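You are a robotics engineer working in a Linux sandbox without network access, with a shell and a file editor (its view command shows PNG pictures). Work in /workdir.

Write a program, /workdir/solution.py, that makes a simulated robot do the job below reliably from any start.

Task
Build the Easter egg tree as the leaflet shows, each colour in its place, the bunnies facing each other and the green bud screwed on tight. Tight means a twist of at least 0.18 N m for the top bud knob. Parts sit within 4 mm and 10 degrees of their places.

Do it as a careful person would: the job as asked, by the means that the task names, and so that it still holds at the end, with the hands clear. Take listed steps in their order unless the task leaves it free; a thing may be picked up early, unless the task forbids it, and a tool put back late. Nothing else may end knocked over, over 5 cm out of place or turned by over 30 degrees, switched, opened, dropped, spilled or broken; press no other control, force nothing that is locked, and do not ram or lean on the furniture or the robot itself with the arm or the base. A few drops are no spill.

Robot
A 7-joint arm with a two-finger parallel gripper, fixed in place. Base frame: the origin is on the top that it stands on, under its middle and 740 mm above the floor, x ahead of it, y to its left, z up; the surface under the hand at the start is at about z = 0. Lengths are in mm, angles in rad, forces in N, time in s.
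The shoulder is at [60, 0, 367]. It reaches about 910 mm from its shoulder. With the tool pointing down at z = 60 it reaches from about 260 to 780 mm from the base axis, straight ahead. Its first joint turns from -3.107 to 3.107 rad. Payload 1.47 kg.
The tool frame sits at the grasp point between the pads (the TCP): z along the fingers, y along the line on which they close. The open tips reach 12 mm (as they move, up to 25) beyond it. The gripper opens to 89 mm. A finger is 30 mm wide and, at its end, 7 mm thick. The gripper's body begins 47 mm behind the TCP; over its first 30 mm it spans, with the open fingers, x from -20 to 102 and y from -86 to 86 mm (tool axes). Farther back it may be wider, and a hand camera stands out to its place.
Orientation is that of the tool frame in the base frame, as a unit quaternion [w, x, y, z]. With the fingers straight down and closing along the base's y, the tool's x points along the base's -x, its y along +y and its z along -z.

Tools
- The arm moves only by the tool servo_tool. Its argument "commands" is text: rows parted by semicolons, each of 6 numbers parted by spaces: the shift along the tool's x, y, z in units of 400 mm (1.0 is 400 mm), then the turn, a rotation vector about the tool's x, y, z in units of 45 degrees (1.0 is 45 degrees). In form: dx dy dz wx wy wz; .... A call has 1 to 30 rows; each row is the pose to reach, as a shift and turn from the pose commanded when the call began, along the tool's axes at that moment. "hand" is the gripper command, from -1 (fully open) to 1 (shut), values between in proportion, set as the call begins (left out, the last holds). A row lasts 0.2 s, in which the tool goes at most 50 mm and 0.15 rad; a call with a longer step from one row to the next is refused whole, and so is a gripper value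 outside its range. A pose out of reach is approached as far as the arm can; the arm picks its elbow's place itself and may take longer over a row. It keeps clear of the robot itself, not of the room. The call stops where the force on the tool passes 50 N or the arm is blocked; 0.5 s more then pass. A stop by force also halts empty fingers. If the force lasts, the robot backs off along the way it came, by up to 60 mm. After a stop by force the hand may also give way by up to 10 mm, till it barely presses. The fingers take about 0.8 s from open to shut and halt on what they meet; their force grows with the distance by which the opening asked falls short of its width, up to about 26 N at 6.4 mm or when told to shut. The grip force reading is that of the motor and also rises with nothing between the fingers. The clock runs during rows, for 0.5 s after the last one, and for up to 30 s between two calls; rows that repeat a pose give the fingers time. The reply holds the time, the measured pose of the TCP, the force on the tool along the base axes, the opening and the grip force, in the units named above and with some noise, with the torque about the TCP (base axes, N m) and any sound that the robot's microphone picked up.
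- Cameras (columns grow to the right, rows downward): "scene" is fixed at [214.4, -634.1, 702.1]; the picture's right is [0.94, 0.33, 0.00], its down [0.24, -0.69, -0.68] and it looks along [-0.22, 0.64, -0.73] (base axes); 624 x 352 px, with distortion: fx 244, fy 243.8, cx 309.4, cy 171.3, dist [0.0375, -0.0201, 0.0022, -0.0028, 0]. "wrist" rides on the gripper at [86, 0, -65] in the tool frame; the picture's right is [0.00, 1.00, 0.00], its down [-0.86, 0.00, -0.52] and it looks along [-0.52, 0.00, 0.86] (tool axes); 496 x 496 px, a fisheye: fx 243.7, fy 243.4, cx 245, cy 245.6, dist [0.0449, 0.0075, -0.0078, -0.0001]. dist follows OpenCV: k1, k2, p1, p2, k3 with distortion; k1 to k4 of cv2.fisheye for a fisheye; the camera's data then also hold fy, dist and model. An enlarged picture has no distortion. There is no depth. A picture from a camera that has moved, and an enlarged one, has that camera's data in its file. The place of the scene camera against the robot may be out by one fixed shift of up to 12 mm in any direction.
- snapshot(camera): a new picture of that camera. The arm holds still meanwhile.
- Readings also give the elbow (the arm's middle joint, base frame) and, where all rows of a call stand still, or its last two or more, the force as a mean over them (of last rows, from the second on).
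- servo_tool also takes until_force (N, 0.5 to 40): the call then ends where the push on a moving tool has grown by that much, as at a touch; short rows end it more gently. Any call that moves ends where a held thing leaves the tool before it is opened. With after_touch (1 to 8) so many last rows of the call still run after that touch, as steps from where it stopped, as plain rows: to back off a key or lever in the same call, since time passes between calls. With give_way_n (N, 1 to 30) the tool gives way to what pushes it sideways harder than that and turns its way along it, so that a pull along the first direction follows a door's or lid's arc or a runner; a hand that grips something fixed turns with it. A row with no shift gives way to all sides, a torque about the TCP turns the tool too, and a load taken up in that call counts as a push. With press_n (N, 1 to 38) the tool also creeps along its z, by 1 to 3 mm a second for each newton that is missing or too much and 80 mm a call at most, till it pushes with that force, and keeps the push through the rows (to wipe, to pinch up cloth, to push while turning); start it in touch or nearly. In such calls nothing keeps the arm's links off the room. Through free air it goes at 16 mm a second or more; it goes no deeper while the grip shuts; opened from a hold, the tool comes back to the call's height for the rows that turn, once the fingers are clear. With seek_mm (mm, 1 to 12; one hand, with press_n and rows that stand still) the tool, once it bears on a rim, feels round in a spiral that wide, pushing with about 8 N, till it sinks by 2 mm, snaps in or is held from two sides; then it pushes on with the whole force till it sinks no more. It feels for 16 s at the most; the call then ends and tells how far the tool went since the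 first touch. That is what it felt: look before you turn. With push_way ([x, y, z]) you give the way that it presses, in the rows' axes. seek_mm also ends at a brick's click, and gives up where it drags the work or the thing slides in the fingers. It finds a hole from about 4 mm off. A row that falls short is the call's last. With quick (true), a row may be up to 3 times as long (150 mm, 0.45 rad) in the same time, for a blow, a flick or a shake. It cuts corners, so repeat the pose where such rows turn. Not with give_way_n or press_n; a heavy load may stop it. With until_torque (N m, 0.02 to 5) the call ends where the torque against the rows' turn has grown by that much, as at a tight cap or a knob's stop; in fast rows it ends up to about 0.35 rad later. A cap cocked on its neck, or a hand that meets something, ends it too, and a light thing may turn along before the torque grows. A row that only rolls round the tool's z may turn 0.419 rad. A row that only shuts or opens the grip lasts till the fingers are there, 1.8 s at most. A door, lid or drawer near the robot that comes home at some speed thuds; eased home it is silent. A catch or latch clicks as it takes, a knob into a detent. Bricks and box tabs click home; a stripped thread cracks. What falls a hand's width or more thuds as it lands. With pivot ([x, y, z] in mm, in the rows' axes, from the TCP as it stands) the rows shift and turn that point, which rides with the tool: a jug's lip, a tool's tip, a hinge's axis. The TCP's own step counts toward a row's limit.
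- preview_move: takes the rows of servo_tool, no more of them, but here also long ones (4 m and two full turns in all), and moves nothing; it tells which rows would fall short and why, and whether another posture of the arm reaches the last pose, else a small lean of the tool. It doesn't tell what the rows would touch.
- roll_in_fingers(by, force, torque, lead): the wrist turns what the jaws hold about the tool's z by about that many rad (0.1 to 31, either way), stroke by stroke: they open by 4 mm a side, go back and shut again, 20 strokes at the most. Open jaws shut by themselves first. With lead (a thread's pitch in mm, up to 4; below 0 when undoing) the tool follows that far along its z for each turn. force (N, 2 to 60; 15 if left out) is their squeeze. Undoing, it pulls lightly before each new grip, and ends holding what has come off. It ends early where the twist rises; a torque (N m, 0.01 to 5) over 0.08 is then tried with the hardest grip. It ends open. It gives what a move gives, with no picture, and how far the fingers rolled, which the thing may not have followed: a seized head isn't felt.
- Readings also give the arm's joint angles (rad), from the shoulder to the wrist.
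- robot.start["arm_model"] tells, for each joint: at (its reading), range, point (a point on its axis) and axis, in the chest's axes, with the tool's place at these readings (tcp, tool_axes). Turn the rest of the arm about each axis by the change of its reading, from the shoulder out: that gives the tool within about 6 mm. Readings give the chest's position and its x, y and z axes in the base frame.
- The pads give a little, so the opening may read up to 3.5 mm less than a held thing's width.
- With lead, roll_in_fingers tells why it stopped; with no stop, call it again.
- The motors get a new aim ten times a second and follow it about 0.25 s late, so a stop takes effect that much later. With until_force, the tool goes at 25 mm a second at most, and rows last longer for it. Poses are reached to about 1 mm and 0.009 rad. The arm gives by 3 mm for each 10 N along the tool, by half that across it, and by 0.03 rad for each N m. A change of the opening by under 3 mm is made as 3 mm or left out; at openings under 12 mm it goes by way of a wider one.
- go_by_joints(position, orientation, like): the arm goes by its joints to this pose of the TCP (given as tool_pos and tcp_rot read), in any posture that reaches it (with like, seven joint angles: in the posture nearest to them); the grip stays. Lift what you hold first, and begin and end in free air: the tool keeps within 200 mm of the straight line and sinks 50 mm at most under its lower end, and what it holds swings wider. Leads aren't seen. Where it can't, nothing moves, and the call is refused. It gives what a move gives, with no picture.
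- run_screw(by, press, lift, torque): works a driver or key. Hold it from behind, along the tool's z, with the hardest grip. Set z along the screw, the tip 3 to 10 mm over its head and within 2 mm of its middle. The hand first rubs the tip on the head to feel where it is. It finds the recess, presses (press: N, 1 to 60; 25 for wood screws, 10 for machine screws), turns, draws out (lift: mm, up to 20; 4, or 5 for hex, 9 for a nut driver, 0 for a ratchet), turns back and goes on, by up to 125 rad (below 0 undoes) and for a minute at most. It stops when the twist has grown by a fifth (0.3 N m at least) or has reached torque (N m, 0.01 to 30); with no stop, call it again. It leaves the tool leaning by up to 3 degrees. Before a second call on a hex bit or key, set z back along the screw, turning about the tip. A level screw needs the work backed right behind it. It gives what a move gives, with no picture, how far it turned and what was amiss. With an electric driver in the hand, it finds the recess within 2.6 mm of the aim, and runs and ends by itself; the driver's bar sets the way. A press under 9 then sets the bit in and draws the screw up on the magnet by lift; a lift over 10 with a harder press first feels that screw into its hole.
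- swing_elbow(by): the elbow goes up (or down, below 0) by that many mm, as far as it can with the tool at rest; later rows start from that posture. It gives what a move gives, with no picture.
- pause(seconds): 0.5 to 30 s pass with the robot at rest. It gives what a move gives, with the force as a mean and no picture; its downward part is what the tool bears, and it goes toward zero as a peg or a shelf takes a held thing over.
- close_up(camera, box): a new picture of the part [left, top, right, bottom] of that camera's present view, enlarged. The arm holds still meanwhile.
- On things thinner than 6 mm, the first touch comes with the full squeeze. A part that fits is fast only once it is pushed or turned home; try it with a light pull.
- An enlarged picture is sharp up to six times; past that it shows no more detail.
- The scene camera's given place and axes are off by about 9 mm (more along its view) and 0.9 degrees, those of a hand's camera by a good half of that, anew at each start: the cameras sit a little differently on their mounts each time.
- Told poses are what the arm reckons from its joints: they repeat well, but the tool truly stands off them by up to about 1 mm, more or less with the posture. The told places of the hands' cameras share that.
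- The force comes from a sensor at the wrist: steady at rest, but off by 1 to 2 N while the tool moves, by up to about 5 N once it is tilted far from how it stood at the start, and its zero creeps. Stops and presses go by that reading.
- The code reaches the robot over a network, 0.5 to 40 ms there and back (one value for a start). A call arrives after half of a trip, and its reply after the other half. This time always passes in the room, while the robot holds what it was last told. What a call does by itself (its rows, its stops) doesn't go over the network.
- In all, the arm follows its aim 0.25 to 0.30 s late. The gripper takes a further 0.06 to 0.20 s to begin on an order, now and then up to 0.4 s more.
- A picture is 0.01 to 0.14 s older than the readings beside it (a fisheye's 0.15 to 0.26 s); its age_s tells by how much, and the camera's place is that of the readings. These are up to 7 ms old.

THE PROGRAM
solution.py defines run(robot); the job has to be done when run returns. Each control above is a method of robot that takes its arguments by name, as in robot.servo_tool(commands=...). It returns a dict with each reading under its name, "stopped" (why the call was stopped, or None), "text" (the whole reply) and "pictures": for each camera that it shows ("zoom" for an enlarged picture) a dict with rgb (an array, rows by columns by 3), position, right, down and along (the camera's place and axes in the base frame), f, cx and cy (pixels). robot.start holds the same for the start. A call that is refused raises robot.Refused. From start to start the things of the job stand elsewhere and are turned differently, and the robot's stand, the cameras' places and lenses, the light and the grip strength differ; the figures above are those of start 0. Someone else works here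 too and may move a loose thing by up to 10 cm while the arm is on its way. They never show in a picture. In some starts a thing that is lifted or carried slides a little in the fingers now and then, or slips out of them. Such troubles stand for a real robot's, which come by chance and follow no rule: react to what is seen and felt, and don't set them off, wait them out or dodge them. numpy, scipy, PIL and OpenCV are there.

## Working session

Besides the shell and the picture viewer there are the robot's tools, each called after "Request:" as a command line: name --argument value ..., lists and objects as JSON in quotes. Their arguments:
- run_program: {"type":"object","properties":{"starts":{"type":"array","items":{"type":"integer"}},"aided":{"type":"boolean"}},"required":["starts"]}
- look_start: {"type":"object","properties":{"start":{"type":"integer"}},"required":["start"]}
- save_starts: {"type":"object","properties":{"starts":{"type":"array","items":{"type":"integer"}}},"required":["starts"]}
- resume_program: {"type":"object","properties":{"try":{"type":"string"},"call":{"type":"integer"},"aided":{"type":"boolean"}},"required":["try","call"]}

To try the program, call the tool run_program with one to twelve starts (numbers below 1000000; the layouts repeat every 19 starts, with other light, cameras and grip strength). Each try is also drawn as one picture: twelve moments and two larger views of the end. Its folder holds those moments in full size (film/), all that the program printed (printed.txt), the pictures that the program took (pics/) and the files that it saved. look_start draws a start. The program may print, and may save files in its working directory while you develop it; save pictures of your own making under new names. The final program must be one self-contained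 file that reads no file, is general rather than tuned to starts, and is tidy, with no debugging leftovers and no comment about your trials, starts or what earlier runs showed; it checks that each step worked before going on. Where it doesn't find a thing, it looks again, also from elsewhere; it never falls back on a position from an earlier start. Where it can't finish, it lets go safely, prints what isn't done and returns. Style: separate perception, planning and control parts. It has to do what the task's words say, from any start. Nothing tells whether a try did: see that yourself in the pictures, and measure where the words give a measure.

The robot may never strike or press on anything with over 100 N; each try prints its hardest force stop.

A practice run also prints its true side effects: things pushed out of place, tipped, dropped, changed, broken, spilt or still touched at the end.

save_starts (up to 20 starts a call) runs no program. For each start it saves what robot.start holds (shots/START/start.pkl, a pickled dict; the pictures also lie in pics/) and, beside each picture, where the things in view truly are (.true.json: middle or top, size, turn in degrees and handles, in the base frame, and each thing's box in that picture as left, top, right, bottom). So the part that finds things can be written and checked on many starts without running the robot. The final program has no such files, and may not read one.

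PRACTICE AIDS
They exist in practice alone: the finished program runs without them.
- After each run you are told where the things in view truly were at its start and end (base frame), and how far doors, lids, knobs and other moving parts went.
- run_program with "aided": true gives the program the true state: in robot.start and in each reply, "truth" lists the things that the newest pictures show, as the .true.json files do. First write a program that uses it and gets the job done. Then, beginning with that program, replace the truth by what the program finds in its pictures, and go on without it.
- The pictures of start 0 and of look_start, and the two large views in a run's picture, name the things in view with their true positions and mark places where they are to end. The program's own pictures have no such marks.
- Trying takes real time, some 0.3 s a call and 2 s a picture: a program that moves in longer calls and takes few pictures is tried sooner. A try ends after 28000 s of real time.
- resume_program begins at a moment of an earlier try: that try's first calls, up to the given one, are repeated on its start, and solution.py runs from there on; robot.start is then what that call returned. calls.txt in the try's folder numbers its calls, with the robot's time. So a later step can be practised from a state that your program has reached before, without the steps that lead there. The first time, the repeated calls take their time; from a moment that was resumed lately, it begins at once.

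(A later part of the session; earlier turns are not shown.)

```bash
cd /workdir; cat src/a_geometry* src/b_kit*
```

```text
"""Builds the Easter egg tree with one arm and the camera on its hand.

Sections: geometry, the kit, perception, planning, control, and the job itself.
Lengths are in mm and angles in degrees unless a name says otherwise; poses are 4 x 4 matrices.
"""
import contextlib
import functools
import itertools
from collections import Counter
from dataclasses import dataclass, field

import cv2
import numpy as np
from scipy.spatial.transform import Rotation

# ======================================================================================
# Geometry
# ======================================================================================

inv = np.linalg.inv
norm = np.linalg.norm


def pose(position=(0, 0, 0), rotation=None):
    matrix = np.eye(4)
    matrix[:3, 3] = position
    if rotation is not None:
        matrix[:3, :3] = rotation
    return matrix


def shift(x=0.0, y=0.0, z=0.0):
    return pose((x, y, z))


def turn(axis, angle):
    i, j = {"x": (1, 2), "y": (2, 0), "z": (0, 1)}[axis]
    matrix = np.eye(4)
    matrix[i, i] = matrix[j, j] = np.cos(np.radians(angle))
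    matrix[j, i] = np.sin(np.radians(angle))
    matrix[i, j] = -matrix[j, i]
    return matrix


def from_vector(v):
    """The pose for a shift and a rotation vector (rad)."""
    return pose(v[:3], Rotation.from_rotvec(v[3:]).as_matrix())


def to_vector(matrix):
    return np.r_[matrix[:3, 3], Rotation.from_matrix(matrix[:3, :3]).as_rotvec()]


def apply(matrix, points):
    return np.asarray(points, float) @ matrix[:3, :3].T + matrix[:3, 3]


def unit(v):
    return v / (norm(v, axis=-1, keepdims=True) + 1e-12)


def wrap(angle):
    return (angle + 180) % 360 - 180


def heading(v):
    return np.degrees(np.arctan2(v[1], v[0]))


def alike(a, b):
    """Whether two poses are about the same."""
    change = to_vector(inv(a) @ b)
    return norm(change[:3]) < 10 and np.degrees(norm(change[3:])) < 10


def circle(radius, centre=(0, 0), n=32):
    a = np.arange(n) * 2 * np.pi / n
    return np.c_[np.cos(a), np.sin(a)] * radius + centre


def rectangle(length, width, centre=(0, 0), corner=0.0):
    signs = np.array([[1, 1], [-1, 1], [-1, -1], [1, -1]])
    corners = signs * [length / 2 - corner, width / 2 - corner] + centre
    if not corner:
        return corners
    arcs = (np.arange(4)[:, None] + np.linspace(0, 1, 7)) * np.pi / 2
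    return (corners[:, None] + corner * np.dstack([np.cos(arcs), np.sin(arcs)])).reshape(-1, 2)


def ellipse(x, y, a, b, angle=0.0):
    return circle(1, n=28) * [a, b] @ turn("z", angle)[:2, :2].T + [x, y]


class Solid:
    """A convex piece of one colour, lofted through rings of equally many points; true to within tolerance."""

    def __init__(self, rings, colour=None, tolerance=0.12):
        rings = np.asarray(rings, float)
        count, n, _ = rings.shape
        self.colour, self.tolerance = colour, tolerance
        self.points = points = rings.reshape(-1, 3)
        self.centre = points.mean(0)
        self.radius = norm(points - self.centre, axis=1).max()
        ring, i = np.mgrid[:count, :n]
        this, after, before = ring * n + i, ring * n + (i + 1) % n, ring * n + (i - 1) % n
        sides = np.cross(points[after[1:]] - points[this[:-1]], points[this[1:]] - points[after[:-1]])
        cap = np.cross(rings[0], np.roll(rings[0], 1, 0)).sum(0)
        normals = unit(np.r_[sides.reshape(-1, 3), [cap, cap]])
        anchors = np.r_[points[this[:-1].ravel()], rings[[0, -1], 0]]
        self.normals = normals * np.sign(((anchors - self.centre) * normals).sum(1))[:, None]
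        self.offsets = (self.normals * anchors).sum(1)
        bottom, top = (count - 1) * n, (count - 1) * n + 1
        below, above = np.where(ring == 0, bottom, this - n), np.where(ring == count - 1, top, this)
        self.edges = np.r_[np.c_[this.ravel(), after.ravel()], np.c_[this[:-1].ravel(), this[1:].ravel()]]
        self.faces = np.r_[np.c_[below.ravel(), above.ravel()], np.c_[this[:-1].ravel(), before[:-1].ravel()]]

    def outline(self, eye):
        """The ends of the edges that bound the solid as it is seen from eye."""
        front = (self.normals @ eye > self.offsets)[self.faces]
        return self.points[self.edges[front[:, 0] != front[:, 1]]]

    def hides(self, eye, points, margin):
        """Which of the points lie in or behind the solid, grown by margin."""
        rays, to_centre = points - eye, self.centre - eye
        along = np.clip(rays @ to_centre / (rays * rays).sum(1), 0, 1)
        near = norm(along[:, None] * rays - to_centre, axis=1) < self.radius + 2 * margin
        if near.any():
            rate = rays[near] @ self.normals.T + 1e-9
            crossing = (self.offsets + margin - self.normals @ eye) / rate
            near[near] = np.where(rate < 0, crossing, 0).max(1) < np.where(rate > 0, crossing, 1).min(1).clip(max=1)
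        return near


class Rim:
    """The edge of an opening that is darker than the face round it; it faces +z, or -z with side -1."""

    colour, tolerance, dark = None, 0.12, True

    def __init__(self, polygon, z, side=1):
        self.points = np.c_[polygon, np.full(len(polygon), z)]
        self.centre, self.side = self.points.mean(0), side

    def outline(self, eye):
        seen = self.side * unit(eye - self.centre)[2] > 0.15
        return np.stack([self.points, np.roll(self.points, 1, 0)], 1)[: len(self.points) * seen]


class Bore:
    """A round hole right through a part, along z: its near edge shows, and its far edge where one can look through."""

    colour, tolerance, dark = None, 0.12, False

    def __init__(self, radius, low, high):
        self.radius, self.rims = radius, [Rim(circle(radius), high), Rim(circle(radius), low, -1)]
        self.centre = np.array([0, 0, (low + high) / 2])

    def outline(self, eye):
        near, far = self.rims if eye[2] > self.centre[2] else self.rims[::-1]
        ends, far_ends = near.outline(eye), np.stack([far.points, np.roll(far.points, 1, 0)], 1)
        if not len(ends):
            return ends
        in_mouth = eye + (far_ends - eye) * (near.centre[2] - eye[2]) / (far.centre[2] - eye[2])
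        return np.r_[ends, far_ends[(norm(in_mouth[..., :2], axis=2) < self.radius - 0.5).all(1)]]


def prism(polygon, low, high, colour=None, bevel=0.0, frame=np.eye(4), tolerance=0.12):
    """A polygon drawn out along the z of frame, with bevelled edges if asked for."""
    middle, half = (polygon.max(0) + polygon.min(0)) / 2, np.ptp(polygon, axis=0) / 2
    levels = [(low, bevel), (low + bevel, 0), (high - bevel, 0), (high, bevel)] if bevel else [(low, 0), (high, 0)]
    rings = [np.c_[middle + (polygon - middle) * (1 - inset / half), np.full(len(polygon), z)] for z, inset in levels]
    return Solid(apply(frame, rings), colour, tolerance)


def lathe(profile, colour=None, centre=(0, 0), n=32, tolerance=0.12):
    return Solid([np.c_[circle(r, centre, n), np.full(n, z)] for r, z in profile], colour, tolerance)


# ======================================================================================
# The kit, the leaflet's plan and the shape of the robot
# ======================================================================================

UPRIGHT = np.eye(4)
SIDEWAYS = turn("x", 90)  # draws a polygon in x and z out along y

STAND_TOP, POST_TOP, STUD_TOP = 22.0, 180.0, 194.0
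POST, POST_WIDTH = (0.0, 20.0), 12.0
SLOT_X, RECESS_X, FRONT_ROW_Y = 90.0, 43.0, -34.0
SOCKET_DEPTH = 8.0
BRANCH_THICKNESS, PEG_TOP = 12.0, 23.0
ROCKING = 2.5  # how far a branch tips to either side on the post till the bud clamps it
THREAD_LEAD, THREAD_LENGTH = 1.25, 8.0
PLACE_TOLERANCE, ANGLE_TOLERANCE, TIGHT_TORQUE = 4.0, 10.0, 0.18


@dataclass(eq=False)
class Block:
    """An upright box with rounded corners, in its own frame: what the planner keeps clear of."""

    frame: np.ndarray
    half: np.ndarray
    corner: float = 0.0


def block(length, width, low, high, centre=(0, 0), corner=0.0):
    return Block(shift(*centre, (low + high) / 2), np.array([length, width, high - low]) / 2, corner)


def column(radius, low, high, centre=(0, 0)):
    return block(2 * radius, 2 * radius, low, high, centre, radius)


@dataclass(eq=False)
class Kind:
    """A kind of thing. Its frame has the origin under its middle, and z up as it stands."""

    name: str
    colour: str
    solids: list
    blocks: list = field(default_factory=list)
    rims: list = field(default_factory=list)
    period: int = 0  # the turn about z after which it is the same again; 0 if it is round
    lying: list = field(default_factory=list)  # the turns that lay it down in its other ways of resting

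    def __post_init__(self):
        self.points = np.vstack([solid.points for solid in self.solids])
        self.centre = (self.points.max(0) + self.points.min(0)) / 2
        self.radius = norm(self.points - self.centre, axis=1).max()

    def attitudes(self, propped=False):
        """The turns that give its ways of resting on level ground, or also those of leaning on something."""
        found = [UPRIGHT, *self.lying]
        if propped and not self.period:
            found += [turn("y", angle) for angle in (20, 40, 60, 120, 140, 160, 179)]
        elif propped and self.period == 360:
            found += [turn(axis, angle) @ side for side in self.lying[:2] for axis in "xy" for angle in (-55, -28, 28, 55)]
        return found

    def resting(self, attitude):
        """The pose in which it rests in that attitude on z = 0, with its middle over the origin."""
        x, y, _ = apply(attitude, self.centre)
        return shift(-x, -y, -apply(attitude, self.points)[:, 2].min()) @ attitude


def egg_kind(colour):
    t = np.linspace(np.arccos(1 - 3.65 / 22.63), np.pi - 0.08, 18)
    z = -np.cos(t)
    profile = np.c_[16.1 * np.sin(t) * (1 - 0.14 * z - 0.02 * z * z), (z + 1) * 22.63 - 3.65]
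    return Kind(colour + " egg", colour, [lathe(profile, colour)],
                [column(16.2, 0, 31), column(11, 31, 41.5)], lying=[turn("y", 98)])


def sleeve_kind(name, height):
    wall = lathe([(12.5, 0), (14, 1.5), (14, height - 1.5), (12.5, height)], "brown")
    return Kind(name, "brown", [wall], [column(14, 0, height)], [Bore(9, 1.5, height - 1.5)], lying=[turn("y", 90)])


def branch_kind(name, length, pegs):
    places = [(side * x, 0) for x in pegs for side in (-1, 1)]
    peg = [(3, BRANCH_THICKNESS), (3, PEG_TOP - 1.2), (2, PEG_TOP)]
    solids = [prism(rectangle(length, 28, corner=12), 0, BRANCH_THICKNESS, "white", bevel=0.6)]
    solids += [lathe(peg, "timber", place, 12) for place in places]
    blocks = [block(length, 28, 0, BRANCH_THICKNESS, corner=12)] + [column(3, 0, PEG_TOP, place) for place in places]
    rims = [Rim(rectangle(12.6, 12.6), BRANCH_THICKNESS), Rim(rectangle(12.6, 12.6), 0, -1)]
    return Kind(name, "white", solids, blocks, rims, period=180, lying=[turn("x", 90), turn("x", 137.5)])


def bunny_kind(colour):
    pieces = [(rectangle(30, 14, (0, 7)), 7), (ellipse(-1.7, 25.7, 19.1, 16.4), 7), (ellipse(12.4, 42.5, 12.5, 9.4), 7),
              (ellipse(-20.25, 19.9, 5.4, 5.4), 4.75), (ellipse(3.25, 60.5, 3.8, 13.1, 20), 4.75),
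              (ellipse(11.1, 62.7, 3.3, 12.6, -1), 4.75)]
    solids = [prism(polygon, -half, half, colour, 1.1, SIDEWAYS, 0.25) for polygon, half in pieces]
    blocks = [block(30, 14, 0, 14), block(51, 14, 12, 52), block(20, 10, 52, 76, (4.5, 0))]
    lying = [turn("x", 90), turn("x", -90), turn("y", 76.8), turn("y", -60.3), turn("y", -114.8)]
    return Kind(colour + " bunny", colour, solids, blocks, period=360, lying=lying)


EGGS = {colour: egg_kind(colour) for colour in ("blue", "pink", "yellow", "purple")}
SHORT_SLEEVE, LONG_SLEEVE = sleeve_kind("short sleeve", 22), sleeve_kind("long sleeve", 50)
LONG_BRANCH = branch_kind("long branch", 250, (60, 108))
MEDIUM_BRANCH = branch_kind("medium branch", 176, (70,))
SHORT_BRANCH = branch_kind("short branch", 144, (56,))
BRANCHES = (LONG_BRANCH, MEDIUM_BRANCH, SHORT_BRANCH)
BUNNIES = WHITE_BUNNY, BROWN_BUNNY = bunny_kind("white"), bunny_kind("brown")
TULIP = Kind(
    "tulip", "clay",
    [lathe([(11.9, 0), (12.73, 0.86), (13.66, 21.3)], "clay"), lathe([(16.1, 21.3), (16.1, 26)], "clay"),
     lathe([(2, 26), (2, 43)], None, n=8),
     lathe([(2.5, 43), (8.1, 47), (9.1, 53), (6.6, 61)], "red", n=12, tolerance=1)],
    [column(14, 0, 22), column(16, 22, 27), column(9, 27, 61)], lying=[turn("y", 81.5), turn("y", 103)])
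BUD = Kind(
    "bud", "leaf",
    [lathe([(13, 0), (14, 1), (14, 16)], "leaf"),
     lathe([(14, 16), (15.6, 22), (15.6, 32), (11, 41.4), (1.5, 52.2)], "leaf")],
    [column(15.6, 0, 40), column(10, 40, 52)], [Rim(circle(4), 0.5, -1)], lying=[turn("y", 88)])
STAND = Kind(
    "stand", "green",
    [prism(rectangle(259.6, 119.6, corner=20), 2, STAND_TOP, "green", bevel=0.3),
     prism(rectangle(POST_WIDTH, POST_WIDTH, POST, 0.9), STAND_TOP, POST_TOP, "timber"),
     lathe([(4, POST_TOP), (4, STUD_TOP - 1), (3, STUD_TOP)], "white", POST, 16)],
    [block(260, 120, 0, STAND_TOP, corner=4), block(POST_WIDTH, POST_WIDTH, 0, POST_TOP, POST), column(4, 0, STUD_TOP, POST)],
    [Rim(polygon, STAND_TOP) for side in (-1, 1) for polygon in
     (rectangle(32, 16.1, (side * SLOT_X, FRONT_ROW_Y)), circle(14.05, (side * RECESS_X, FRONT_ROW_Y)))],
    period=360)
BARE_POST = Kind("post", "timber", STAND.solids[1:])

LEAFLET_FACE = shift(0, -103, 0) @ turn("x", -26.4)
LEAFLET = Kind(
    "leaflet", "white",
    [prism(rectangle(420, 2), 0, 297, "white", frame=LEAFLET_FACE), prism(rectangle(420, 190, (0, -8)), 0, 2, "white")],
    [Block(LEAFLET_FACE @ shift(0, 50, 148), np.array([215, 55, 154])), block(430, 120, 0, 272, (0, 80))], period=360)

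FIRST_AXIS, POLE = np.array([60.0, 0.0, 0.0]), (-110.0, 170.0)
ROBOT_BASE = Kind(
    "robot base", "dark",
    [prism(rectangle(277, 348, (0.5, 44)), 72, 100), lathe([(114, 0), (114, 72)], None, n=24),
     lathe([(66, 100), (52, 420)], None, FIRST_AXIS[:2], 16), lathe([(45, 100), (30, 420)], None, POLE, 12)],
    [block(275, 346, 72, 100, (0.5, 44)), column(112, 0, 72), column(64, 100, 112, FIRST_AXIS[:2]),
     column(48, 100, 420, FIRST_AXIS[:2]), column(40, 100, 900, POLE)])

CAMERA_MOUNT = pose((86.3, 0, -64.5), np.array([[0, 1, 0], [-0.8559, 0, -0.5172], [-0.5172, 0, 0.8559]]).T)
WIDEST_GAP = 88.8


def fingertip(gap):
    """How far the fingertips reach beyond the tool's origin."""
    return np.sqrt(55**2 - (gap / 2 - 9) ** 2) - 29.7


def fingers_kind(gap):
    """The fingers as the camera sees them; the links and the housing, without colour, only hide things."""
    tip, solids = fingertip(gap), []
    for side in (-1, 1):
        inner, frame = gap / 2, turn("x", -90) if side > 0 else turn("z", 180) @ turn("x", -90)
        solids += [prism(rectangle(29.2, 37.3, (0, 19.6 - tip), 2.6), inner, inner + 2, "dark", frame=frame),
                   prism(rectangle(32.2, 40, (0, 20 - tip), 3.7), inner + 2, inner + 6.95, "dark", frame=frame),
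                   prism(rectangle(34, 26, (0, 33 - tip)), inner + 2, inner + 14, frame=frame),
                   prism(rectangle(44, 50, (0, 60 - tip)), inner - 2, inner + 50, frame=frame)]
    solids.append(prism(rectangle(56, 130, (4, 0)), -70, -44))
    return Kind("fingers", "dark", solids)


@dataclass(eq=False)
class Step:
    """One part of the leaflet: its place in the stand's frame, how far it slides in, and the step that it rests on."""

    kind: Kind
    seat: np.ndarray
    depth: float
    support: "Step" = None

    @property
    def on_post(self):
        return np.allclose(self.seat[:2, 3], POST)


def leaflet_steps():
    steps = [Step(TULIP, shift(side * RECESS_X, FRONT_ROW_Y, STAND_TOP - SOCKET_DEPTH), SOCKET_DEPTH) for side in (-1, 1)]
    steps += [Step(kind, shift(side * SLOT_X, FRONT_ROW_Y, STAND_TOP - SOCKET_DEPTH) @ turn("z", 90 + 90 * side), SOCKET_DEPTH)
              for kind, side in ((WHITE_BUNNY, -1), (BROWN_BUNNY, 1))]
    height = STAND_TOP
    tiers = [(SHORT_SLEEVE, LONG_BRANCH, 0, {"pink": 60, "blue": 108}),
             (LONG_SLEEVE, MEDIUM_BRANCH, 90, {"yellow": 70}), (LONG_SLEEVE, SHORT_BRANCH, 0, {"purple": 56})]
    for sleeve, kind, angle, eggs in tiers:
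        steps.append(Step(sleeve, shift(*POST, height), STUD_TOP - height))
        height += np.ptp(sleeve.points[:, 2])
        branch = Step(kind, shift(*POST, height) @ turn("z", angle), STUD_TOP - height)
        steps.append(branch)
        height += BRANCH_THICKNESS
        if kind is SHORT_BRANCH:
            steps.append(Step(BUD, shift(*POST, height), STUD_TOP - height))
        steps += [Step(EGGS[colour], branch.seat @ shift(side * x, 0, BRANCH_THICKNESS), PEG_TOP - BRANCH_THICKNESS, branch)
                  for colour, x in eggs.items() for side in (-1, 1)]
    return steps
```

```bash
cd /workdir; sed -n 1,400p src/c_perception*
```

```text
# ======================================================================================
# Perception
# ======================================================================================

# Each colour: log(R/G) and log(B/G) against the table's wood, their spread, and the range of its log brightness.
COLOURS = {
    "wood": (0.0, 0.0, 0.035, -1.3, 0.6), "timber": (0.15, -0.18, 0.035, -0.7, 0.4),
    "brown": (0.24, -0.17, 0.06, -2.0, -0.4), "clay": (0.44, -0.18, 0.06, -1.3, 0.2),
    "red": (1.05, 0.2, 0.17, -1.6, 0.2), "white": (-0.1, 0.21, 0.04, -0.7, 1.0),
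    "green": (-0.38, -0.24, 0.06, -1.4, 0.4), "leaf": (-0.66, -0.3, 0.08, -1.8, 0.2),
    "blue": (-0.54, 0.5, 0.11, -1.2, 0.6), "purple": (0.1, 0.7, 0.1, -1.2, 0.6),
    "pink": (0.36, 0.37, 0.08, -1.0, 0.6), "yellow": (0.02, -0.75, 0.12, -1.2, 0.5),
    "dark": (-0.08, 0.15, 0.1, -5.0, -1.2), "glossy brown": (0.15, 0.0, 0.035, -1.3, -0.45),
}
COLOUR_INDEX = {name: i for i, name in enumerate(COLOURS)}
COLOUR_TABLE = np.array(list(COLOURS.values()), np.float32).T
MOUNT_SPREAD = [6, 6, 6, 0.5, 0.5, 0.5]
LOOKALIKES = {"brown": ["glossy brown", "timber"], "timber": ["brown"], "clay": ["red"], "green": ["leaf"], "leaf": ["green"]}


@dataclass(eq=False)
class Thing:
    """A thing of some kind at a pose: in the base frame, or in the tool's frame if it is in the hand."""

    kind: Kind
    pose: np.ndarray
    in_hand: bool = False

    @property
    def centre(self):
        return apply(self.pose, self.kind.centre)

    @property
    def upright(self):
        return self.pose[2, 2] > 0.9


def log_colour(rgb):
    logs = np.log(np.maximum(rgb, 0) + 3)
    return logs[..., 0] - logs[..., 1], logs[..., 2] - logs[..., 1], logs.mean(-1)


def wood_colour(views):
    """The log colour of the table in these views, or None where too little of it shows."""
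    u, v, light = log_colour(np.concatenate([view.image[::3, ::3].reshape(-1, 3) for view in views]))
    wood = (u > 0.02) & (u < 0.25) & (v < -0.16) & (v > -0.42) & (light > 4.1)
    return np.array([np.median(channel[wood]) for channel in (u, v, light)]) if wood.mean() > 0.04 else None


class Camera:
    """What is known of the hand camera: the error of its mount and the colour of the table's wood."""

    def __init__(self):
        self.error, self.calibrated = np.eye(4), False
        self.wood = np.array([0.13, -0.27, 4.8])

    @property
    def mount(self):
        return CAMERA_MOUNT @ self.error


class View:
    """A picture of the hand camera, with the pose of the hand that took it, its fingers and what they held."""

    def __init__(self, camera, picture, gap, held=None):
        self.camera, self.picture, self.gap = camera, picture, gap
        self.hand = [Thing(fingers_kind(gap), UPRIGHT, True)] + ([held] if held else [])
        left, _, right = np.linalg.svd(np.c_[picture["right"], picture["down"], picture["along"]])
        self.tool = pose(picture["position"], left @ right) @ inv(CAMERA_MOUNT)
        self.place = tuple(np.round(np.asarray(picture["position"]) / 2))
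        self.size, self.wide = np.array(picture["rgb"].shape[1::-1]), picture.get("model") == "fisheye"
        wood = wood_colour([self])
        self.wood_light = camera.wood[2] if wood is None else wood[2]

    @property
    @functools.lru_cache(maxsize=6)
    def image(self):
        return cv2.GaussianBlur(self.picture["rgb"].astype(np.float32), (0, 0), 0.7)

    def sees(self, thing):
        """The pose of a thing in the camera's frame."""
        return inv(self.camera.mount if thing.in_hand else self.tool @ self.camera.mount) @ thing.pose

    def pixels(self, points):
        return project(self.picture, points)

    def contains(self, pixels, border):
        inside = ((pixels > border) & (pixels < self.size - 1 - border)).all(-1)
        if self.wide:
            inside &= norm(pixels - self.size / 2, axis=-1) < 0.53 * self.size[0]
        return inside

    def shares(self, rgb):
        """For each pixel, how likely each of the colours is."""
        u, v, light = (channel[..., None] for channel in log_colour(rgb))
        mean_u, mean_v, spread, darkest, brightest = COLOUR_TABLE
        variance = spread**2 + (1.5 * np.exp(-light)) ** 2
        light = light - np.float32(self.wood_light)
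        u, v = u - np.float32(self.camera.wood[0]), v - np.float32(self.camera.wood[1])
        misfit = np.sqrt(((u - mean_u) ** 2 + (v - mean_v) ** 2) / (variance + 0.05**2)
                         + (light - np.clip(light, darkest, brightest)) ** 2 / 0.2**2)
        likelihood = np.exp(-2.5 * (misfit - misfit.min(-1, keepdims=True)))
        return likelihood / likelihood.sum(-1, keepdims=True)

    def colours(self):
        """For each of the colours, a picture of how likely it is, as bytes."""
        strips = [np.round(255 * self.shares(strip)).astype(np.uint8) for strip in np.array_split(self.image, 32)]
        return np.concatenate(strips).transpose(2, 0, 1).copy()

    def share(self, names):
        """How likely each pixel is to show one of these colours."""
        return self.colours[[COLOUR_INDEX[name] for name in names]].sum(0, np.float32) / np.float32(255)


def project(picture, points):
    """The pixels of points that are given in the camera's frame."""
    if picture.get("model") == "fisheye":
        off_axis = np.hypot(points[..., 0], points[..., 1]) + 1e-9
        angle = np.arctan2(off_axis, points[..., 2]).clip(max=1.5)
        plane = points[..., :2] * (angle * np.polyval([*picture["dist"][3::-1], 1], angle**2) / off_axis)[..., None]
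    else:
        plane = points[..., :2] / np.maximum(points[..., 2:], 1.0)
    return plane * [picture["f"], picture.get("fy", picture["f"])] + [picture["cx"], picture["cy"]]


def share_of(shares, colour):
    """The share of a colour and of those that pass for it; in the shade, brown and leaf green look just dark."""
    names = [colour, *LOOKALIKES.get(colour, [])] + ["dark"] * (colour in ("brown", "leaf"))
    return sum(shares[..., COLOUR_INDEX[name]] for name in names)


def sample(image, pixels, how=cv2.INTER_LINEAR):
    pixels = pixels.astype(np.float32)
    return cv2.remap(image, pixels[..., 0], pixels[..., 1], how, borderMode=cv2.BORDER_REPLICATE)


def hidden(view, points, things, margin):
    """Which points, given in the camera's frame, one of the things covers."""
    covered = np.zeros(len(points), bool)
    directions = unit(points)
    for thing in things:
        frame = view.sees(thing)
        centre = apply(frame, thing.kind.centre)
        near = ~covered & (norm(np.cross(directions, centre), axis=1) < thing.kind.radius + 2 * margin)
        if near.any():
            back = inv(frame)
            local = apply(back, points[near])
            covered[near] = np.any([solid.hides(back[:3, 3], local, margin) for solid in thing.kind.solids], 0)
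    return covered


# ---- Fitting models to the edges in pictures ----------------------------------------------------


class Guess:
    """A thing whose pose is to be fitted. spread: how far it may be off along and about the axes of frame."""

    def __init__(self, thing, spread, frame=None, views=None):
        self.thing, self.first, self.views = thing, thing.pose, views
        self.frame = pose(thing.centre) if frame is None else frame
        self.spread = np.r_[spread[:3], np.radians(spread[3:])]
        self.tally = {}  # for each view: how many points of its outline lie on edges, and of how many

    def support(self, views=None):
        """The share of its outline that lies on edges of the pictures."""
        good, sought = np.sum([(0, 0)] + [self.tally.get(view, (0, 0)) for view in views or self.tally], 0)
        return good / max(sought, 15)

    def move(self, change):
        self.thing.pose = self.frame @ from_vector(change) @ inv(self.frame) @ self.first


def outline_samples(view, thing, others, spacing):
    """Points on the visible outline of a thing: (piece, points in its frame, pixels, outward normals)."""
    frame = view.sees(thing)
    eye = inv(frame)[:3, 3]
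    for piece in [solid for solid in thing.kind.solids if solid.colour] + thing.kind.rims:
        ends = piece.outline(eye)
        ends = ends[(apply(frame, ends)[..., 2] > 15).all(1)]
        if not len(ends):
            continue
        lengths = norm(np.diff(view.pixels(apply(frame, ends)), axis=1)[:, 0], axis=1).clip(1e-6, 3000)
        total = np.cumsum(lengths)
        at = np.arange(spacing / 2, total[-1], spacing)
        edge = np.searchsorted(total, at)
        way = ends[edge, 1] - ends[edge, 0]
        points = ends[edge, 1] - ((total[edge] - at) / lengths[edge])[:, None] * way
        pixels = view.pixels(apply(frame, points))
        keep = view.contains(pixels, 8)
        for solid in thing.kind.solids:
            if solid is not piece and isinstance(piece, Solid) and keep.any():
                keep[keep] = ~solid.hides(eye, points[keep], 0.25)
        if keep.any():
            keep[keep] = ~hidden(view, apply(frame, points[keep]), others, 0.6)
        if keep.any():
            points, pixels, way = points[keep], pixels[keep], unit(way[keep])
            normals = unit(view.pixels(apply(frame, points + 0.1 * way)) - pixels)[:, ::-1] * [1, -1]
            inward = view.pixels(apply(frame, points + 0.1 * unit(piece.centre - points))) - pixels
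            yield piece, points, pixels, -normals * np.sign((normals * inward).sum(1))[:, None]


def find_edges(view, piece, pixels, normals, reach):
    """Along each normal, the offset to the edge where the colour of a piece, or an opening, ends."""
    steps = np.arange(-np.ceil(reach.max()) - 4, np.ceil(reach.max()) + 4.1, 0.5)
    lines = pixels[:, None] + steps[:, None] * normals[:, None]
    across = 1.5 * (normals[:, ::-1] * [1, -1])[:, None]
    profile = sum(sample(view.image, lines + k * across, cv2.INTER_CUBIC) for k in (-1, 0, 1)) / 3
    slope = profile[:, 10:-6] - profile[:, 6:-10]
    strength = norm(slope, axis=2)
    contrast = strength / (profile[:, 8:-8].mean(2) + 25)
    if piece.colour:
        shares = view.shares(profile)
        fits = np.max([(share[:, :-16] + share[:, 4:-12] - share[:, 12:-4] - share[:, 16:]) / 2
                       for share in (share_of(shares, piece.colour), -0.7 * shares[..., COLOUR_INDEX["wood"]])], 0)
        fits = np.maximum(fits, 0.3 * (contrast > 0.2))
    else:
        fits = np.where(slope.sum(2) > 0, 1.0, 1.0 - piece.dark)
    steps = steps[8:-8]
    usable = (fits > 0.25) & (contrast > 0.05) & (abs(steps) <= reach[:, None])
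    usable[:, 1:-1] &= (strength[:, 1:-1] >= strength[:, :-2]) & (strength[:, 1:-1] > strength[:, 2:])
    usable[:, [0, -1]] = False
    score = usable * fits * np.sqrt(contrast) * np.exp(-((steps / reach[:, None]) ** 2))
    row, best = np.arange(len(pixels)), score.argmax(1).clip(1, len(steps) - 2)
    left, peak, right = (strength[row, best + k] for k in (-1, 0, 1))
    return steps[best] + 0.25 * (left - right) / np.minimum(left - 2 * peak + right, -1e-6), usable[row, best]


def pixel_rates(view, points, normals):
    """How far the pixels go along their normals for each mm that the points go along the camera's axes."""
    here = view.pixels(points)
    return np.stack([((view.pixels(points + 0.01 * axis) - here) * normals).sum(1) / 0.01 for axis in np.eye(3)], 1)


def match_outline(view, thing, others, reach):
    """The outline's points, the edges found for them within reach (mm), and how many were looked for."""
    found, sought = [], 0
    for piece, points, pixels, normals in outline_samples(view, thing, others, 6):
        scale = norm(pixel_rates(view, apply(view.sees(thing), points), normals), axis=1)
        offsets, ok = find_edges(view, piece, pixels, normals, (max(reach, 2 * piece.tolerance) * scale).clip(2.5, 45))
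        found.append(np.c_[points, pixels + offsets[:, None] * normals, normals, np.full(len(ok), piece.tolerance)][ok])
        sought += len(points)
    return np.vstack(found) if found else np.zeros((0, 8)), sought


def fit(guesses, views, around=(), reaches=(4, 2, 1, 0.6), mount_spread=None):
    """Moves the guessed things, and the camera's mount if it has a spread, till outlines lie on edges.

    Each place from which pictures were taken may be a little off as well, as the arm's told poses are.
    """
    camera, first_error = views[0].camera, views[0].camera.error
    places = sorted({view.place for view in views})
    arm_spread = np.r_[[0.25] * 3, np.radians([0.05] * 3)] * (1 if len(places) > 1 else 1e-3)
    spreads = [guess.spread for guess in guesses] + [arm_spread] * len(places)
    spreads.append(np.full(6, 1e-7) if mount_spread is None else np.r_[mount_spread[:3], np.radians(mount_spread[3:])])
    prior = 1 / np.concatenate(spreads) ** 2
    state = np.zeros((len(spreads), 6))
    for reach in reaches:
        matches = []
        for (g, guess), view in itertools.product(enumerate(guesses), views):
            if guess.views is None or view in guess.views:
                others = [thing for thing in (*around, *view.hand) if thing is not guess.thing]
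                place = len(guesses) + places.index(view.place)
                matches.append((g, place, view, *match_outline(view, guess.thing, others, reach)))
        for _ in range(4):
            curvature, gradient = np.diag(prior), prior * state.ravel()
            for g, place, view, found, sought in matches:
                guesses[g].tally[view] = 0, sought
                if not len(found):
                    continue
                thing = guesses[g].thing
                frame = view.sees(thing) if thing.in_hand else from_vector(state[place]) @ view.sees(thing)
                points = apply(frame, found[:, :3])
                rates = pixel_rates(view, points, found[:, 5:7])
                scale = norm(rates, axis=1)
                misses = ((view.pixels(points) - found[:, 3:5]) * found[:, 5:7]).sum(1) / scale
                rates /= scale[:, None]
                noise = np.hypot(0.4 / scale, found[:, 7])
                guesses[g].tally[view] = (abs(misses) < 3 * noise).sum(), sought
                noise = np.maximum(noise, reach / 4)
                weights = min(1, 60 / sought) / (noise**2 + misses**2)
                to_guess = inv(guesses[g].frame) @ thing.pose @ inv(frame)
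                turned = rates @ to_guess[:3, :3].T
                jacobian = np.zeros((len(points), len(spreads), 6))
                jacobian[:, g] = np.c_[turned, np.cross(apply(to_guess, points) - state[g, :3], turned)]
                jacobian[:, -1] = -np.c_[rates, np.cross(points, rates)]
                jacobian[:, place] = 0 if thing.in_hand else -jacobian[:, -1]
                jacobian = jacobian.reshape(len(points), -1)
                curvature = curvature + jacobian.T @ (weights[:, None] * jacobian)
                gradient = gradient + jacobian.T @ (weights * misses)
            state -= np.linalg.solve(curvature, gradient).reshape(-1, 6)
            for guess, change in zip(guesses, state):
                guess.move(change)
            camera.error = first_error @ from_vector(state[-1])


# ---- Finding things by their silhouettes --------------------------------------------------------


def paint(canvas, pixels, value):
    """Fills the convex hull of the pixels."""
    hull = cv2.convexHull(np.clip(pixels, -3000, 3000).astype(np.float32))
    cv2.fillConvexPoly(canvas, np.round(hull * 16).astype(np.int32), value, cv2.LINE_8, 4)


def ground_grid(centre, cells, cell):
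    """Points on a level square that reaches so many cells each way from centre; rows run along y."""
    y, x = np.mgrid[-cells:cells + 1, -cells:cells + 1] * cell
    return np.dstack([x, y, 0 * x]) + centre


PLAN = ground_grid((300, 0, 0), 230, 4)


class Evidence:
    """The colours in a view, less the pixels that lie beyond the table or that known things account for."""

    def __init__(self, view, known=(), table=None, raised=False):
        """With raised, it is for things that may lie on the stand or lean on something."""
        self.view, self.raised = view, raised
        self.camera = view.tool @ view.camera.mount
        pixels = np.dstack(np.meshgrid(*map(np.arange, view.size)))
        self.telling = view.contains(pixels, 1).astype(np.uint8)
        if table:
            edge = rectangle(*(2 * table.half - 24))
            self.telling *= self.silhouette([prism(edge, -0.1, 0)], view.sees(Thing(None, table.frame)))
        for thing in view.hand:
            self.cover(thing, 5)
        for thing in known:
            self.cover(thing)

    def silhouette(self, solids, frame):
        mask = np.zeros(self.telling.shape, np.uint8)
        for solid in solids:
            ends = apply(frame, solid.outline(inv(frame)[:3, 3]))
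            points = np.linspace(ends[:, 0], ends[:, 1], 2 + int(solid.radius / 6)).reshape(-1, 3)
            points[:, 2] = points[:, 2].clip(min=3)
            if (points[:, 2] > 3).any():
                paint(mask, self.view.pixels(points), 1)
        return mask

    def cover(self, thing, grow=2):
        mask = self.silhouette(thing.kind.solids, self.view.sees(thing))
        self.telling[cv2.dilate(mask, np.ones((2 * grow + 1,) * 2, np.uint8)) > 0] = 0

    def share(self, colour):
        """How likely each pixel is to show a thing of that colour; the bore of a brown sleeve looks dark."""
        names = [colour, *LOOKALIKES.get(colour, [])] + ["dark"] * (colour == "brown")
        return self.view.share([name for name in names if not self.raised or name not in ("green", "dark")])

    def verdict(self, colour):
        """Per pixel: 1 where the colour shows, -0.8 where the bare table does, -0.4 elsewhere."""
        return 1.4 * self.share(colour) - 0.4 - 0.4 * self.share("wood")

    def pixels(self, points):
        local = apply(inv(self.camera), points)
        return np.where(local[..., 2:] > 10, self.view.pixels(local), -9).astype(np.float32)

    def plan_pixels(self):
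        return self.pixels(PLAN + [0, 0, 32 if self.raised else 14]).clip(-9, 2000).astype(np.float16)

    def read(self, image, pixels):
        """The image's values at the pixels, and whether they tell anything."""
        telling = sample(self.telling.astype(np.float32), pixels)
        return sample(image, pixels) * telling, telling

    def sharpness(self, point):
        """Pixels for each mm at a point of the base frame; 0 where the view tells nothing near it."""
        pixels = self.pixels(ground_grid(point, 2, 10))
        telling = sample(self.telling.astype(np.float32), pixels)
        if not telling[1:4, 1:4].any() or pixels.min() == -9:
            return 0.0
        area = abs(np.linalg.det([pixels[2, 3] - pixels[2, 2], pixels[3, 2] - pixels[2, 2]]))
        return np.sqrt(area) / 10 * telling.mean()


def overhead_map(evidence, colour):
    """The share of a colour over the whole workplace, just above the table, as the mean of all views."""
    shares = weights = 0
    for each in evidence:
        share, telling = each.read(each.share(colour), each.plan_pixels.astype(np.float32))
        weight = (each.view.picture["f"] / 250) ** 2
        shares, weights = shares + weight * share, weights + weight * telling
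    return shares / np.maximum(weights, 0.9)


@dataclass(eq=False)
class Match:
    """A pose at which a kind explains so many square mm of colour, a share fill of its silhouette."""

    kind: Kind
    pose: np.ndarray
    area: float
    fill: float


def matches(evidence, kind, site, radius, cell):
```

```bash
cd /workdir; sed -n 400,770p src/c_perception*
```

```text
def matches(evidence, kind, site, radius, cell):
    """The best place within radius of site for each attitude and turn of a kind, the best of all first."""
    site = np.asarray(site, float)
    ranked = sorted(((each.sharpness(site + [0, 0, 10]), i) for i, each in enumerate(evidence)), reverse=True)
    chosen = [(evidence[i], sharpness) for sharpness, i in ranked[:6] if sharpness > 0.05]
    if not chosen:
        return []
    colours = [kind.colour, *LOOKALIKES.get(kind.colour, [])]
    solids = [solid for solid in kind.solids if solid.colour in colours]
    play = int(np.ceil(radius / cell))
    half = int((kind.radius + min(np.ptp(np.vstack([s.points for s in solids])[:, 2]), 90) + 8) / cell)
    grid = ground_grid(site, half + play, cell)
    patches = [each.read(each.verdict(kind.colour), each.pixels(grid)) for each, _ in chosen]
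    weights = np.array([sharpness for _, sharpness in chosen]) ** 2
    weights /= weights.sum()

    def attempt(attitude, angle):
        rest = pose(site) @ turn("z", angle) @ kind.resting(attitude)
        clouds = [apply(rest, solid.points) - site for solid in solids]
        score, shadows = 0, []
        for (each, _), (verdict, _), weight in zip(chosen, patches, weights):
            eye, shadow = each.camera[:3, 3] - site, np.zeros((2 * half + 1,) * 2, np.float32)
            for cloud in clouds:
                stretch = eye[2] / np.maximum(eye[2] - cloud[:, 2:], 5)
                paint(shadow, (eye[:2] + (cloud[:, :2] - eye[:2]) * stretch) / cell + half, 1)
            x, y, w, h = cv2.boundingRect(shadow.astype(np.uint8))
            if w:
                window = verdict[y:y + h + 2 * play, x:x + w + 2 * play].astype(np.float32)
                score = score + weight * cv2.matchTemplate(window, shadow[y:y + h, x:x + w], cv2.TM_CCORR)
            shadows.append(shadow)
        row, col = np.unravel_index(np.argmax(score), (2 * play + 1,) * 2)
        seen = sum(weight * (shadow * telling[row:row + 2 * half + 1, col:col + 2 * half + 1]).sum()
                   for shadow, (_, telling), weight in zip(shadows, patches, weights))
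        return Match(kind, shift((col - play) * cell, (row - play) * cell) @ rest,
                     np.max(score) * cell**2, np.max(score) / max(seen, 1))

    step = 7.5 if kind.radius > 60 else 20
    found = []
    for attitude in kind.attitudes(evidence[0].raised):
        period = (kind.period or step) if attitude is UPRIGHT else 360
        tried = {angle: attempt(attitude, angle) for angle in np.arange(0, period, step)}
        best = max(tried, key=lambda angle: tried[angle].area)
        for centre in {best, (best + 180) % 360} & set(tried):
            finer = [attempt(attitude, centre + k * step / 3) for k in (-1, 1) if len(tried) > 1]
            found.append(max([tried[centre], *finer], key=lambda match: match.area))
    return sorted(found, key=lambda match: -match.area)


def blobs(evidence, colour):
    """The centres and radii of the patches of a colour on the table, the largest first."""
    _, labels, stats, _ = cv2.connectedComponentsWithStats((overhead_map(evidence, colour) > 0.4).astype(np.uint8))
    order = [i for i in np.argsort(-stats[:, cv2.CC_STAT_AREA]) if i and stats[i, cv2.CC_STAT_AREA] >= 8]
    return [cv2.minEnclosingCircle(PLAN[labels == i][:, :2].astype(np.float32)) for i in order[:12]]


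@dataclass(eq=False)
class Table:
    frame: np.ndarray
    half: np.ndarray

    def margin(self, points):
        """How far inside the table's edge the points are."""
        return (self.half - abs(apply(inv(self.frame), points)[..., :2])).min(-1)

    def headroom(self, points):
        """How far the points are from the room: a wall may stand at the far edge; the others may be overhung a little."""
        ahead = np.round(self.frame[0, :2])
        to_wall = self.half @ abs(ahead) - apply(inv(self.frame), points)[..., :2] @ ahead - 15
        return np.minimum(to_wall, self.margin(points) + 110)


def find_table(evidence):
    """The rectangle round the wood that is about as bright as the wood before the robot; the floor is darker."""
    grid, sums, weights = ground_grid((300, 0, 0), 200, 6), 0, 0
    for each in evidence:
        pixels = each.pixels(grid)
        share, telling = each.read(each.share("wood"), pixels)
        sums, weights = sums + np.array([share, each.read(each.view.image.mean(2), pixels)[0]]), weights + telling
    share, light = sums / weights.clip(1)
    before = (share > 0.7) & (norm(grid - [350, 0, 0], axis=2) < 230)
    if before.sum() < 200:
        return None
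    wood = (share > 0.7) & (light > 0.68 * np.median(light[before]))
    _, labels = cv2.connectedComponents(cv2.morphologyEx(wood.astype(np.uint8), cv2.MORPH_OPEN, np.ones((5, 5), np.uint8)))
    in_reach = (grid[..., 0] > 0) & (norm(grid - FIRST_AXIS, axis=2) < 500)
    points = grid[np.isin(labels, labels[in_reach]) & (labels > 0)]
    angle = cv2.minAreaRect(points[:, :2].astype(np.float32))[2]
    bounds = {a: np.percentile(apply(turn("z", -a), points)[:, :2], [0.5, 99.5], axis=0)
              for a in angle + np.arange(-4, 4.1, 0.5)}
    angle = min(bounds, key=lambda a: np.ptp(bounds[a], axis=0).prod())
    return Table(turn("z", angle) @ shift(*bounds[angle].mean(0)), np.ptp(bounds[angle], axis=0) / 2 + 4)


def find_large(evidence, kind):
    """The stand or the leaflet, roughly: the best match on the largest patches of its colour."""
    found = [match for centre, radius in blobs(evidence, kind.colour)[:2] if radius > 50
             for match in matches(evidence, kind, (*centre, 0), 100, 5)[:1]]
    best = max(found, key=lambda match: match.area, default=None)
    if best is None or best.fill < 0.3:
        return None
    return Thing(kind, matches(evidence, kind, (*best.pose[:2, 3], 0), 20, 3)[0].pose)


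def find_parts(evidence, kinds, floors, confirm):
    """Loose parts of the listed kinds: again and again the match that explains most, if the edges bear it out.

    floors gives the heights that the ground may have at a place; confirm fits a thing to the edges and returns its support.
    Returns each part with its support.
    """
    found = {}
    for colour in dict.fromkeys(kind.colour for kind in sorted(kinds, key=lambda kind: -kind.radius)):
        wanted, tried = [kind for kind in kinds if kind.colour == colour], {}
        while wanted:
            options = []
            for (centre, radius), kind in itertools.product(blobs(evidence, colour), dict.fromkeys(wanted)):
                key = (kind, *np.round([*centre, radius]))
                if key not in tried and radius > 0.25 * kind.radius:
                    play = min(100, 15 + max(0, radius - 0.8 * kind.radius) + max(0, kind.radius - radius) * 0.6)
                    cell = 2.5 if max(play, kind.radius) > 60 else 1.5
                    tried[key] = [match for z in floors(centre) for match in matches(evidence, kind, (*centre, z), play, cell)
                                  if match.fill > 0.22 and match.area > 110]
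                    tried[key].sort(key=lambda match: -match.area)
                options += [key] if tried.get(key) else []
            if not options:
                break
            key = max(options, key=lambda key: tried[key][0].area)
            rivals = [(match.area, Thing(match.kind, match.pose)) for match in tried[key][:12]
                      if match.area > 0.7 * tried[key][0].area]
            rivals = [(confirm(thing), area * (1 if thing.upright else 0.85), thing) for area, thing in rivals]
            support, _, thing = max(rivals, key=lambda rival: rival[0] * rival[1])
            tried[key] = []
            if support > 0.5:
                found[thing] = support
                wanted.remove(thing.kind)
                for each in evidence:
                    each.cover(thing, 1)
                tried = {key: value for key, value in tried.items()
                         if norm(np.array(key[1:3]) - thing.centre[:2]) > key[3] + thing.kind.radius}
    return found


# ---- The scene ----------------------------------------------------------------------------------


def presence(view, thing, others):
    """The share of a thing's visible bulk that shows its colour; None if too little of it is in view."""
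    solids = [solid for solid in thing.kind.solids if solid.colour == thing.kind.colour]
    points = np.vstack([solid.centre + scale * (solid.points[::3] - solid.centre) for solid in solids for scale in (0.3, 0.7)])
    points = apply(view.sees(thing), points)
    pixels = view.pixels(points)
    seen = view.contains(pixels, 2) & (points[:, 2] > 10)
    seen[seen] = ~hidden(view, points[seen], [*others, *view.hand], 1.0)
    if seen.mean() < 0.15:
        return None
    return share_of(view.shares(sample(view.image, pixels[seen][None])), thing.kind.colour).mean()


def levelled(thing):
    """The pose of a lying round part, turned about its own axis so that its y is level."""
    if thing.upright or thing.kind.period:
        return thing.pose
    axis = thing.pose[:3, 2]
    side = unit(np.cross([0, 0, 1], axis))
    return pose(thing.pose[:3, 3], np.c_[np.cross(side, axis), side, axis])


class Scene:
    """Where everything is believed to be: the loose parts, and for each step that is done its part."""

    def __init__(self):
        self.base = Thing(ROBOT_BASE, UPRIGHT)
        self.table = self.leaflet = self.stand = None
        self.loose, self.built = [], {}

    def fixtures(self):
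        return [thing for thing in (self.leaflet, self.stand, *self.built.values()) if thing]

    def things(self, without=None):
        return [thing for thing in self.fixtures() + self.loose if thing is not without]

    def occluders(self):
        return [self.base, *self.things()]

    def seat(self, step):
        if step.support:
            return self.built[step.support].pose @ inv(step.support.seat) @ step.seat
        return self.stand.pose @ step.seat

    def floors(self, place):
        """The heights of what a loose part at that place may rest on: the table, the stand, or near its edge either."""
        beyond = (abs(apply(inv(self.stand.pose), (*place, 0))[:2]) - STAND.blocks[0].half[:2]).max()
        return [0.0] * int(beyond > -35) + [STAND_TOP] * int(beyond < 15)

    def move_stand(self, frame):
        """Gives the stand a new pose and takes the built parts along."""
        for thing in self.built.values():
            thing.pose = frame @ inv(self.stand.pose) @ thing.pose
        self.stand = Thing(STAND, frame)

    def find_fixtures(self, views):
        """Finds the table, the leaflet and the stand in views of the whole workplace; returns whether it did."""
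        camera, wide = views[0].camera, [view for view in views if view.wide]
        self.table = self.table if camera.calibrated else find_table([Evidence(view, [self.base]) for view in wide])
        evidence = [Evidence(view, [self.base], self.table) for view in wide]
        self.leaflet = find_large(evidence, LEAFLET) or self.leaflet
        if camera.calibrated and self.track_stand(views, 4) > 0.65:
            return True
        stand = find_large(evidence, STAND)
        if not (self.table and stand and self.leaflet):
            return False
        options, first_error = [], camera.error
        for angle in (0, 180):
            guess, camera.error = Guess(Thing(STAND, stand.pose @ turn("z", angle)), [8, 8, 1, 0.1, 0.1, 3]), first_error
            fit([guess], views, [self.base], (12, 8, 5, 3, 2), None if camera.calibrated else MOUNT_SPREAD)
            options.append((guess.support(), guess.thing.pose, camera.error))
        support, frame, camera.error = max(options, key=lambda option: option[0])
        if support > 0.45:
            self.move_stand(frame)
        return support > 0.45

    def calibrate(self, stand_views, finger_views):
        """Finds the error of the camera's mount from how it sees the stand and the fingers."""
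        guesses = [Guess(view.hand[0], [0.3, 0.1, 0.3, 0.2, 0.2, 0.2], views=[view]) for view in finger_views]
        guesses.append(Guess(self.stand, [8, 8, 1, 0.1, 0.1, 3], views=stand_views))
        fit(guesses, stand_views + finger_views, self.occluders(), (8, 5, 3, 2, 1, 0.6), MOUNT_SPREAD)
        return min(guesses[-1].support([view]) for view in stand_views) > 0.5

    def find_loose(self, views, kinds):
        """Finds the parts of these kinds that lie about; returns the patches (centre, radius) that call for a closer look."""
        fit([Guess(self.leaflet, [15, 15, 0.5, 0.1, 0.1, 4])], [view for view in views if view.wide],
            [self.base, self.stand], (20, 10, 5, 3))
        self.loose, patches = [], []
        for raised in (False, True):
            known = [self.base, *self.things(self.stand), Thing(BARE_POST if raised else STAND, self.stand.pose)]
            evidence = [Evidence(view, known, self.table, raised) for view in views]
            floors = self.floors if raised else lambda place: [0.0]
            found = find_parts(evidence, kinds, floors, functools.partial(self.confirm, evidence))
            found = [part for part, support in found.items() if raised or part.upright or support > 0.65]
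            self.loose += found
            kinds = list((Counter(kinds) - Counter(part.kind for part in found)).elements())
            patches += [(part.centre, part.kind.radius) for part in found if raised or not (part.upright or part.kind is BUD)]
            if not kinds:
                return patches
        return patches + [(np.array([*centre, 22]), kind.radius) for kind in dict.fromkeys(kinds)
                          for centre, _ in blobs(evidence, kind.colour)[:2]]

    def confirm(self, evidence, part):
        """Fits a part that was found by its colour, if need be as leaning; returns its support."""
        views = [each.view for each in sorted(evidence, key=lambda each: -each.sharpness(part.centre))[:5]]
        support = self.locate(part, views, 4).support()
        sunk = -apply(part.pose, part.kind.points)[:, 2].min()
        support -= np.clip((sunk - 2) / 10, 0, 0.3) * (part.kind in BRANCHES and not part.upright)
        if 0.2 < support < 0.6 or evidence[0].raised:
            leaning = Guess(Thing(part.kind, part.pose), [5, 5, 8, 8, 8, 5])
            fit([leaning], views, self.occluders(), (10, 6, 4, 2, 1.2, 0.7))
            handicap = 0.05 if evidence[0].raised else 0.15
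            if leaning.support() - handicap > support:
                support, part.pose = leaning.support() - handicap, levelled(leaning.thing)
        return support

    def locate(self, part, views, reach):
        """Fits a loose part that is at most about reach off."""
        lean, spin = (0.2, 5 if part.kind.period else 0.01) if part.upright else (3, 5)
        guess = Guess(part, [reach, reach, 1 if part.upright else 1.5, lean, lean, spin])
        fit([guess], views, self.occluders(), [r for r in (6, 4, 2) if r <= reach] + [1.2, 0.7])
        part.pose = levelled(part)
        return guess

    def track_stand(self, views, reach):
        """Fits the stand anew; returns its support."""
        frame = self.stand.pose
        guess = Guess(Thing(STAND, frame), [reach, reach, 0.5, 0.08, 0.08, reach / 2], frame @ shift(*POST, 80))
        fit([guess], views, [self.base, *self.things(self.stand)], [r for r in (5, 3) if r <= 1.5 * reach] + [1.5, 0.7])
        if guess.support() > 0.4:
            self.move_stand(guess.thing.pose)
        return guess.support()

    def track_branch(self, step, views):
        """Fits a built branch, which may have tipped to either side on the post; returns its support."""
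        branch, options = self.built[step], []
        seat = self.seat(step)
        level = seat @ turn("z", heading((inv(seat) @ branch.pose)[:2, 0])) @ shift(0, 0, BRANCH_THICKNESS / 2)
        for angle in (0, -ROCKING, ROCKING):
            self.place_branch(step, level @ turn("y", angle) @ shift(0, 0, -BRANCH_THICKNESS / 2))
            guess = Guess(branch, [0.6, 0.6, 0.7, 0.8, 0.8, 2], level)
            fit([guess], views, self.occluders(), (4, 2, 1.2, 0.7))
            options.append((guess.support(), branch.pose))
        support, frame = max(options, key=lambda option: option[0])
        self.place_branch(step, frame)
        return support

    def place_branch(self, step, frame):
        """Gives a built branch a new pose and takes its eggs along."""
        self.built[step].pose = frame
        for other, egg in self.built.items():
            if other.support is step:
                egg.pose = self.seat(other)

    def track_held(self, held, views, play):
        """Fits the part in the hand within play; it counts as having slid only if that fits clearly better.

        A bunny is seen edge on, so that a slide changes little of its outline.
        """
        tool, first = views[-1].tool, held.pose
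        level = pose((0, 0, fingertip(views[-1].gap) - 12), tool[:3, :3].T) @ turn("z", heading(tool[:3, 1]) - 90)

        def attempt(spread, reaches, handicap, slide=UPRIGHT):
            held.pose = level @ slide @ inv(level) @ first
            guess = Guess(held, spread, level)
            fit([guess], views, self.occluders(), reaches)
            return guess.support() - handicap, held.pose

        options = [attempt(play * np.array([1, 0.7, 1, 2, 2, 1.5]), (1.2, 0.7), 0),
                   attempt([1, 0.3, 4, 1, 5, 0.6], (6, 3, 1.5, 0.7), 0.04 if held.kind in BUNNIES else 0.1)]
        if max(support for support, _ in options) < 0.6:
            options += [attempt([1.5, 0.3, 3, 1, 6, 0.6], (4, 2, 1.2, 0.7), 0.13, shift(0, 0, -drop) @ turn("y", angle))
                        for drop in (0, 5, 10) for angle in (-25, -12, 0, 12, 25)]
            options += [attempt([3, 2, 3, 5, 5, 5], (6, 4, 2, 1.2, 0.7), 0.18, turn(axis, angle))
                        for axis in "xz" for angle in (-8, 8)]
        support, frame = max(options, key=lambda option: option[0])
        held.pose = frame if support > 0.4 else first
        return support

    def sits(self, step, views):
        """Whether the views show a built part at its place; None if they show too little of that place.

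        It counts as out of place only if another pose fits clearly better.
        """
        seat, others = self.seat(step), [self.base, *self.things(self.built[step])]
        part = Thing(step.kind, seat)
        shares = [share for view in views if (share := presence(view, part, others)) is not None]
        if not shares or np.median(shares) < 0.35:
            return False if shares else None
        options = []
        for play, reaches, handicap in ((0.2, (2, 0.8), 0), (1, (6, 3, 1.5, 0.8), 0.2)):
            guess = Guess(Thing(step.kind, seat), play * np.array([1.5, 1.5, 3, 2.5, 2.5, 2.5 if step.kind.period else 0.01]))
            fit([guess], views, others, reaches)
            options.append((guess.support() - handicap, guess.thing))
        support, part = max(options, key=lambda option: option[0])
        if support < 0.3:
            return None
        miss = part.centre - apply(seat, part.kind.centre)
        if step.support:
            play = norm(step.seat[:2, 3] - POST) * np.radians(ROCKING)
            miss[2] = max(0, abs((inv(self.stand.pose @ step.seat) @ part.pose)[2, 3]) - play)
        return bool(norm(miss) < PLACE_TOLERANCE and np.degrees(norm(to_vector(inv(seat) @ part.pose)[3:])) < ANGLE_TOLERANCE)

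    def doubts(self, views):
        """The built steps that the views do not show as done. What is on the post is proved by the part on top."""
        for step in self.built:
            if step.kind in BRANCHES:
                self.track_branch(step, views)
        topmost = [step for step in self.built if step.on_post][-1:]
        return [step for step in self.built if (not step.on_post or step in topmost) and self.sits(step, views) is False]

    def fell_home(self, step, views):
        """Whether a part that was lost on its way seems to have dropped into its place; if so, it counts as built."""
        self.built[step] = Thing(step.kind, self.seat(step))
        if not self.sits(step, views):
            del self.built[step]
        return step in self.built

    def intruded(self, view, place):
        """Whether the view shows colours near a place that no known thing accounts for."""
        evidence = Evidence(view, [], self.table)
        for thing in self.occluders():
            evidence.cover(thing, 9)
        bare = view.share(("wood", "timber", "dark"))
        strange, _ = evidence.read(1 - bare, evidence.pixels(ground_grid((*place[:2], 10), 45, 2)))
        return cv2.erode((strange > 0.7).astype(np.uint8), np.ones((6, 6), np.uint8), borderValue=0).any()
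```

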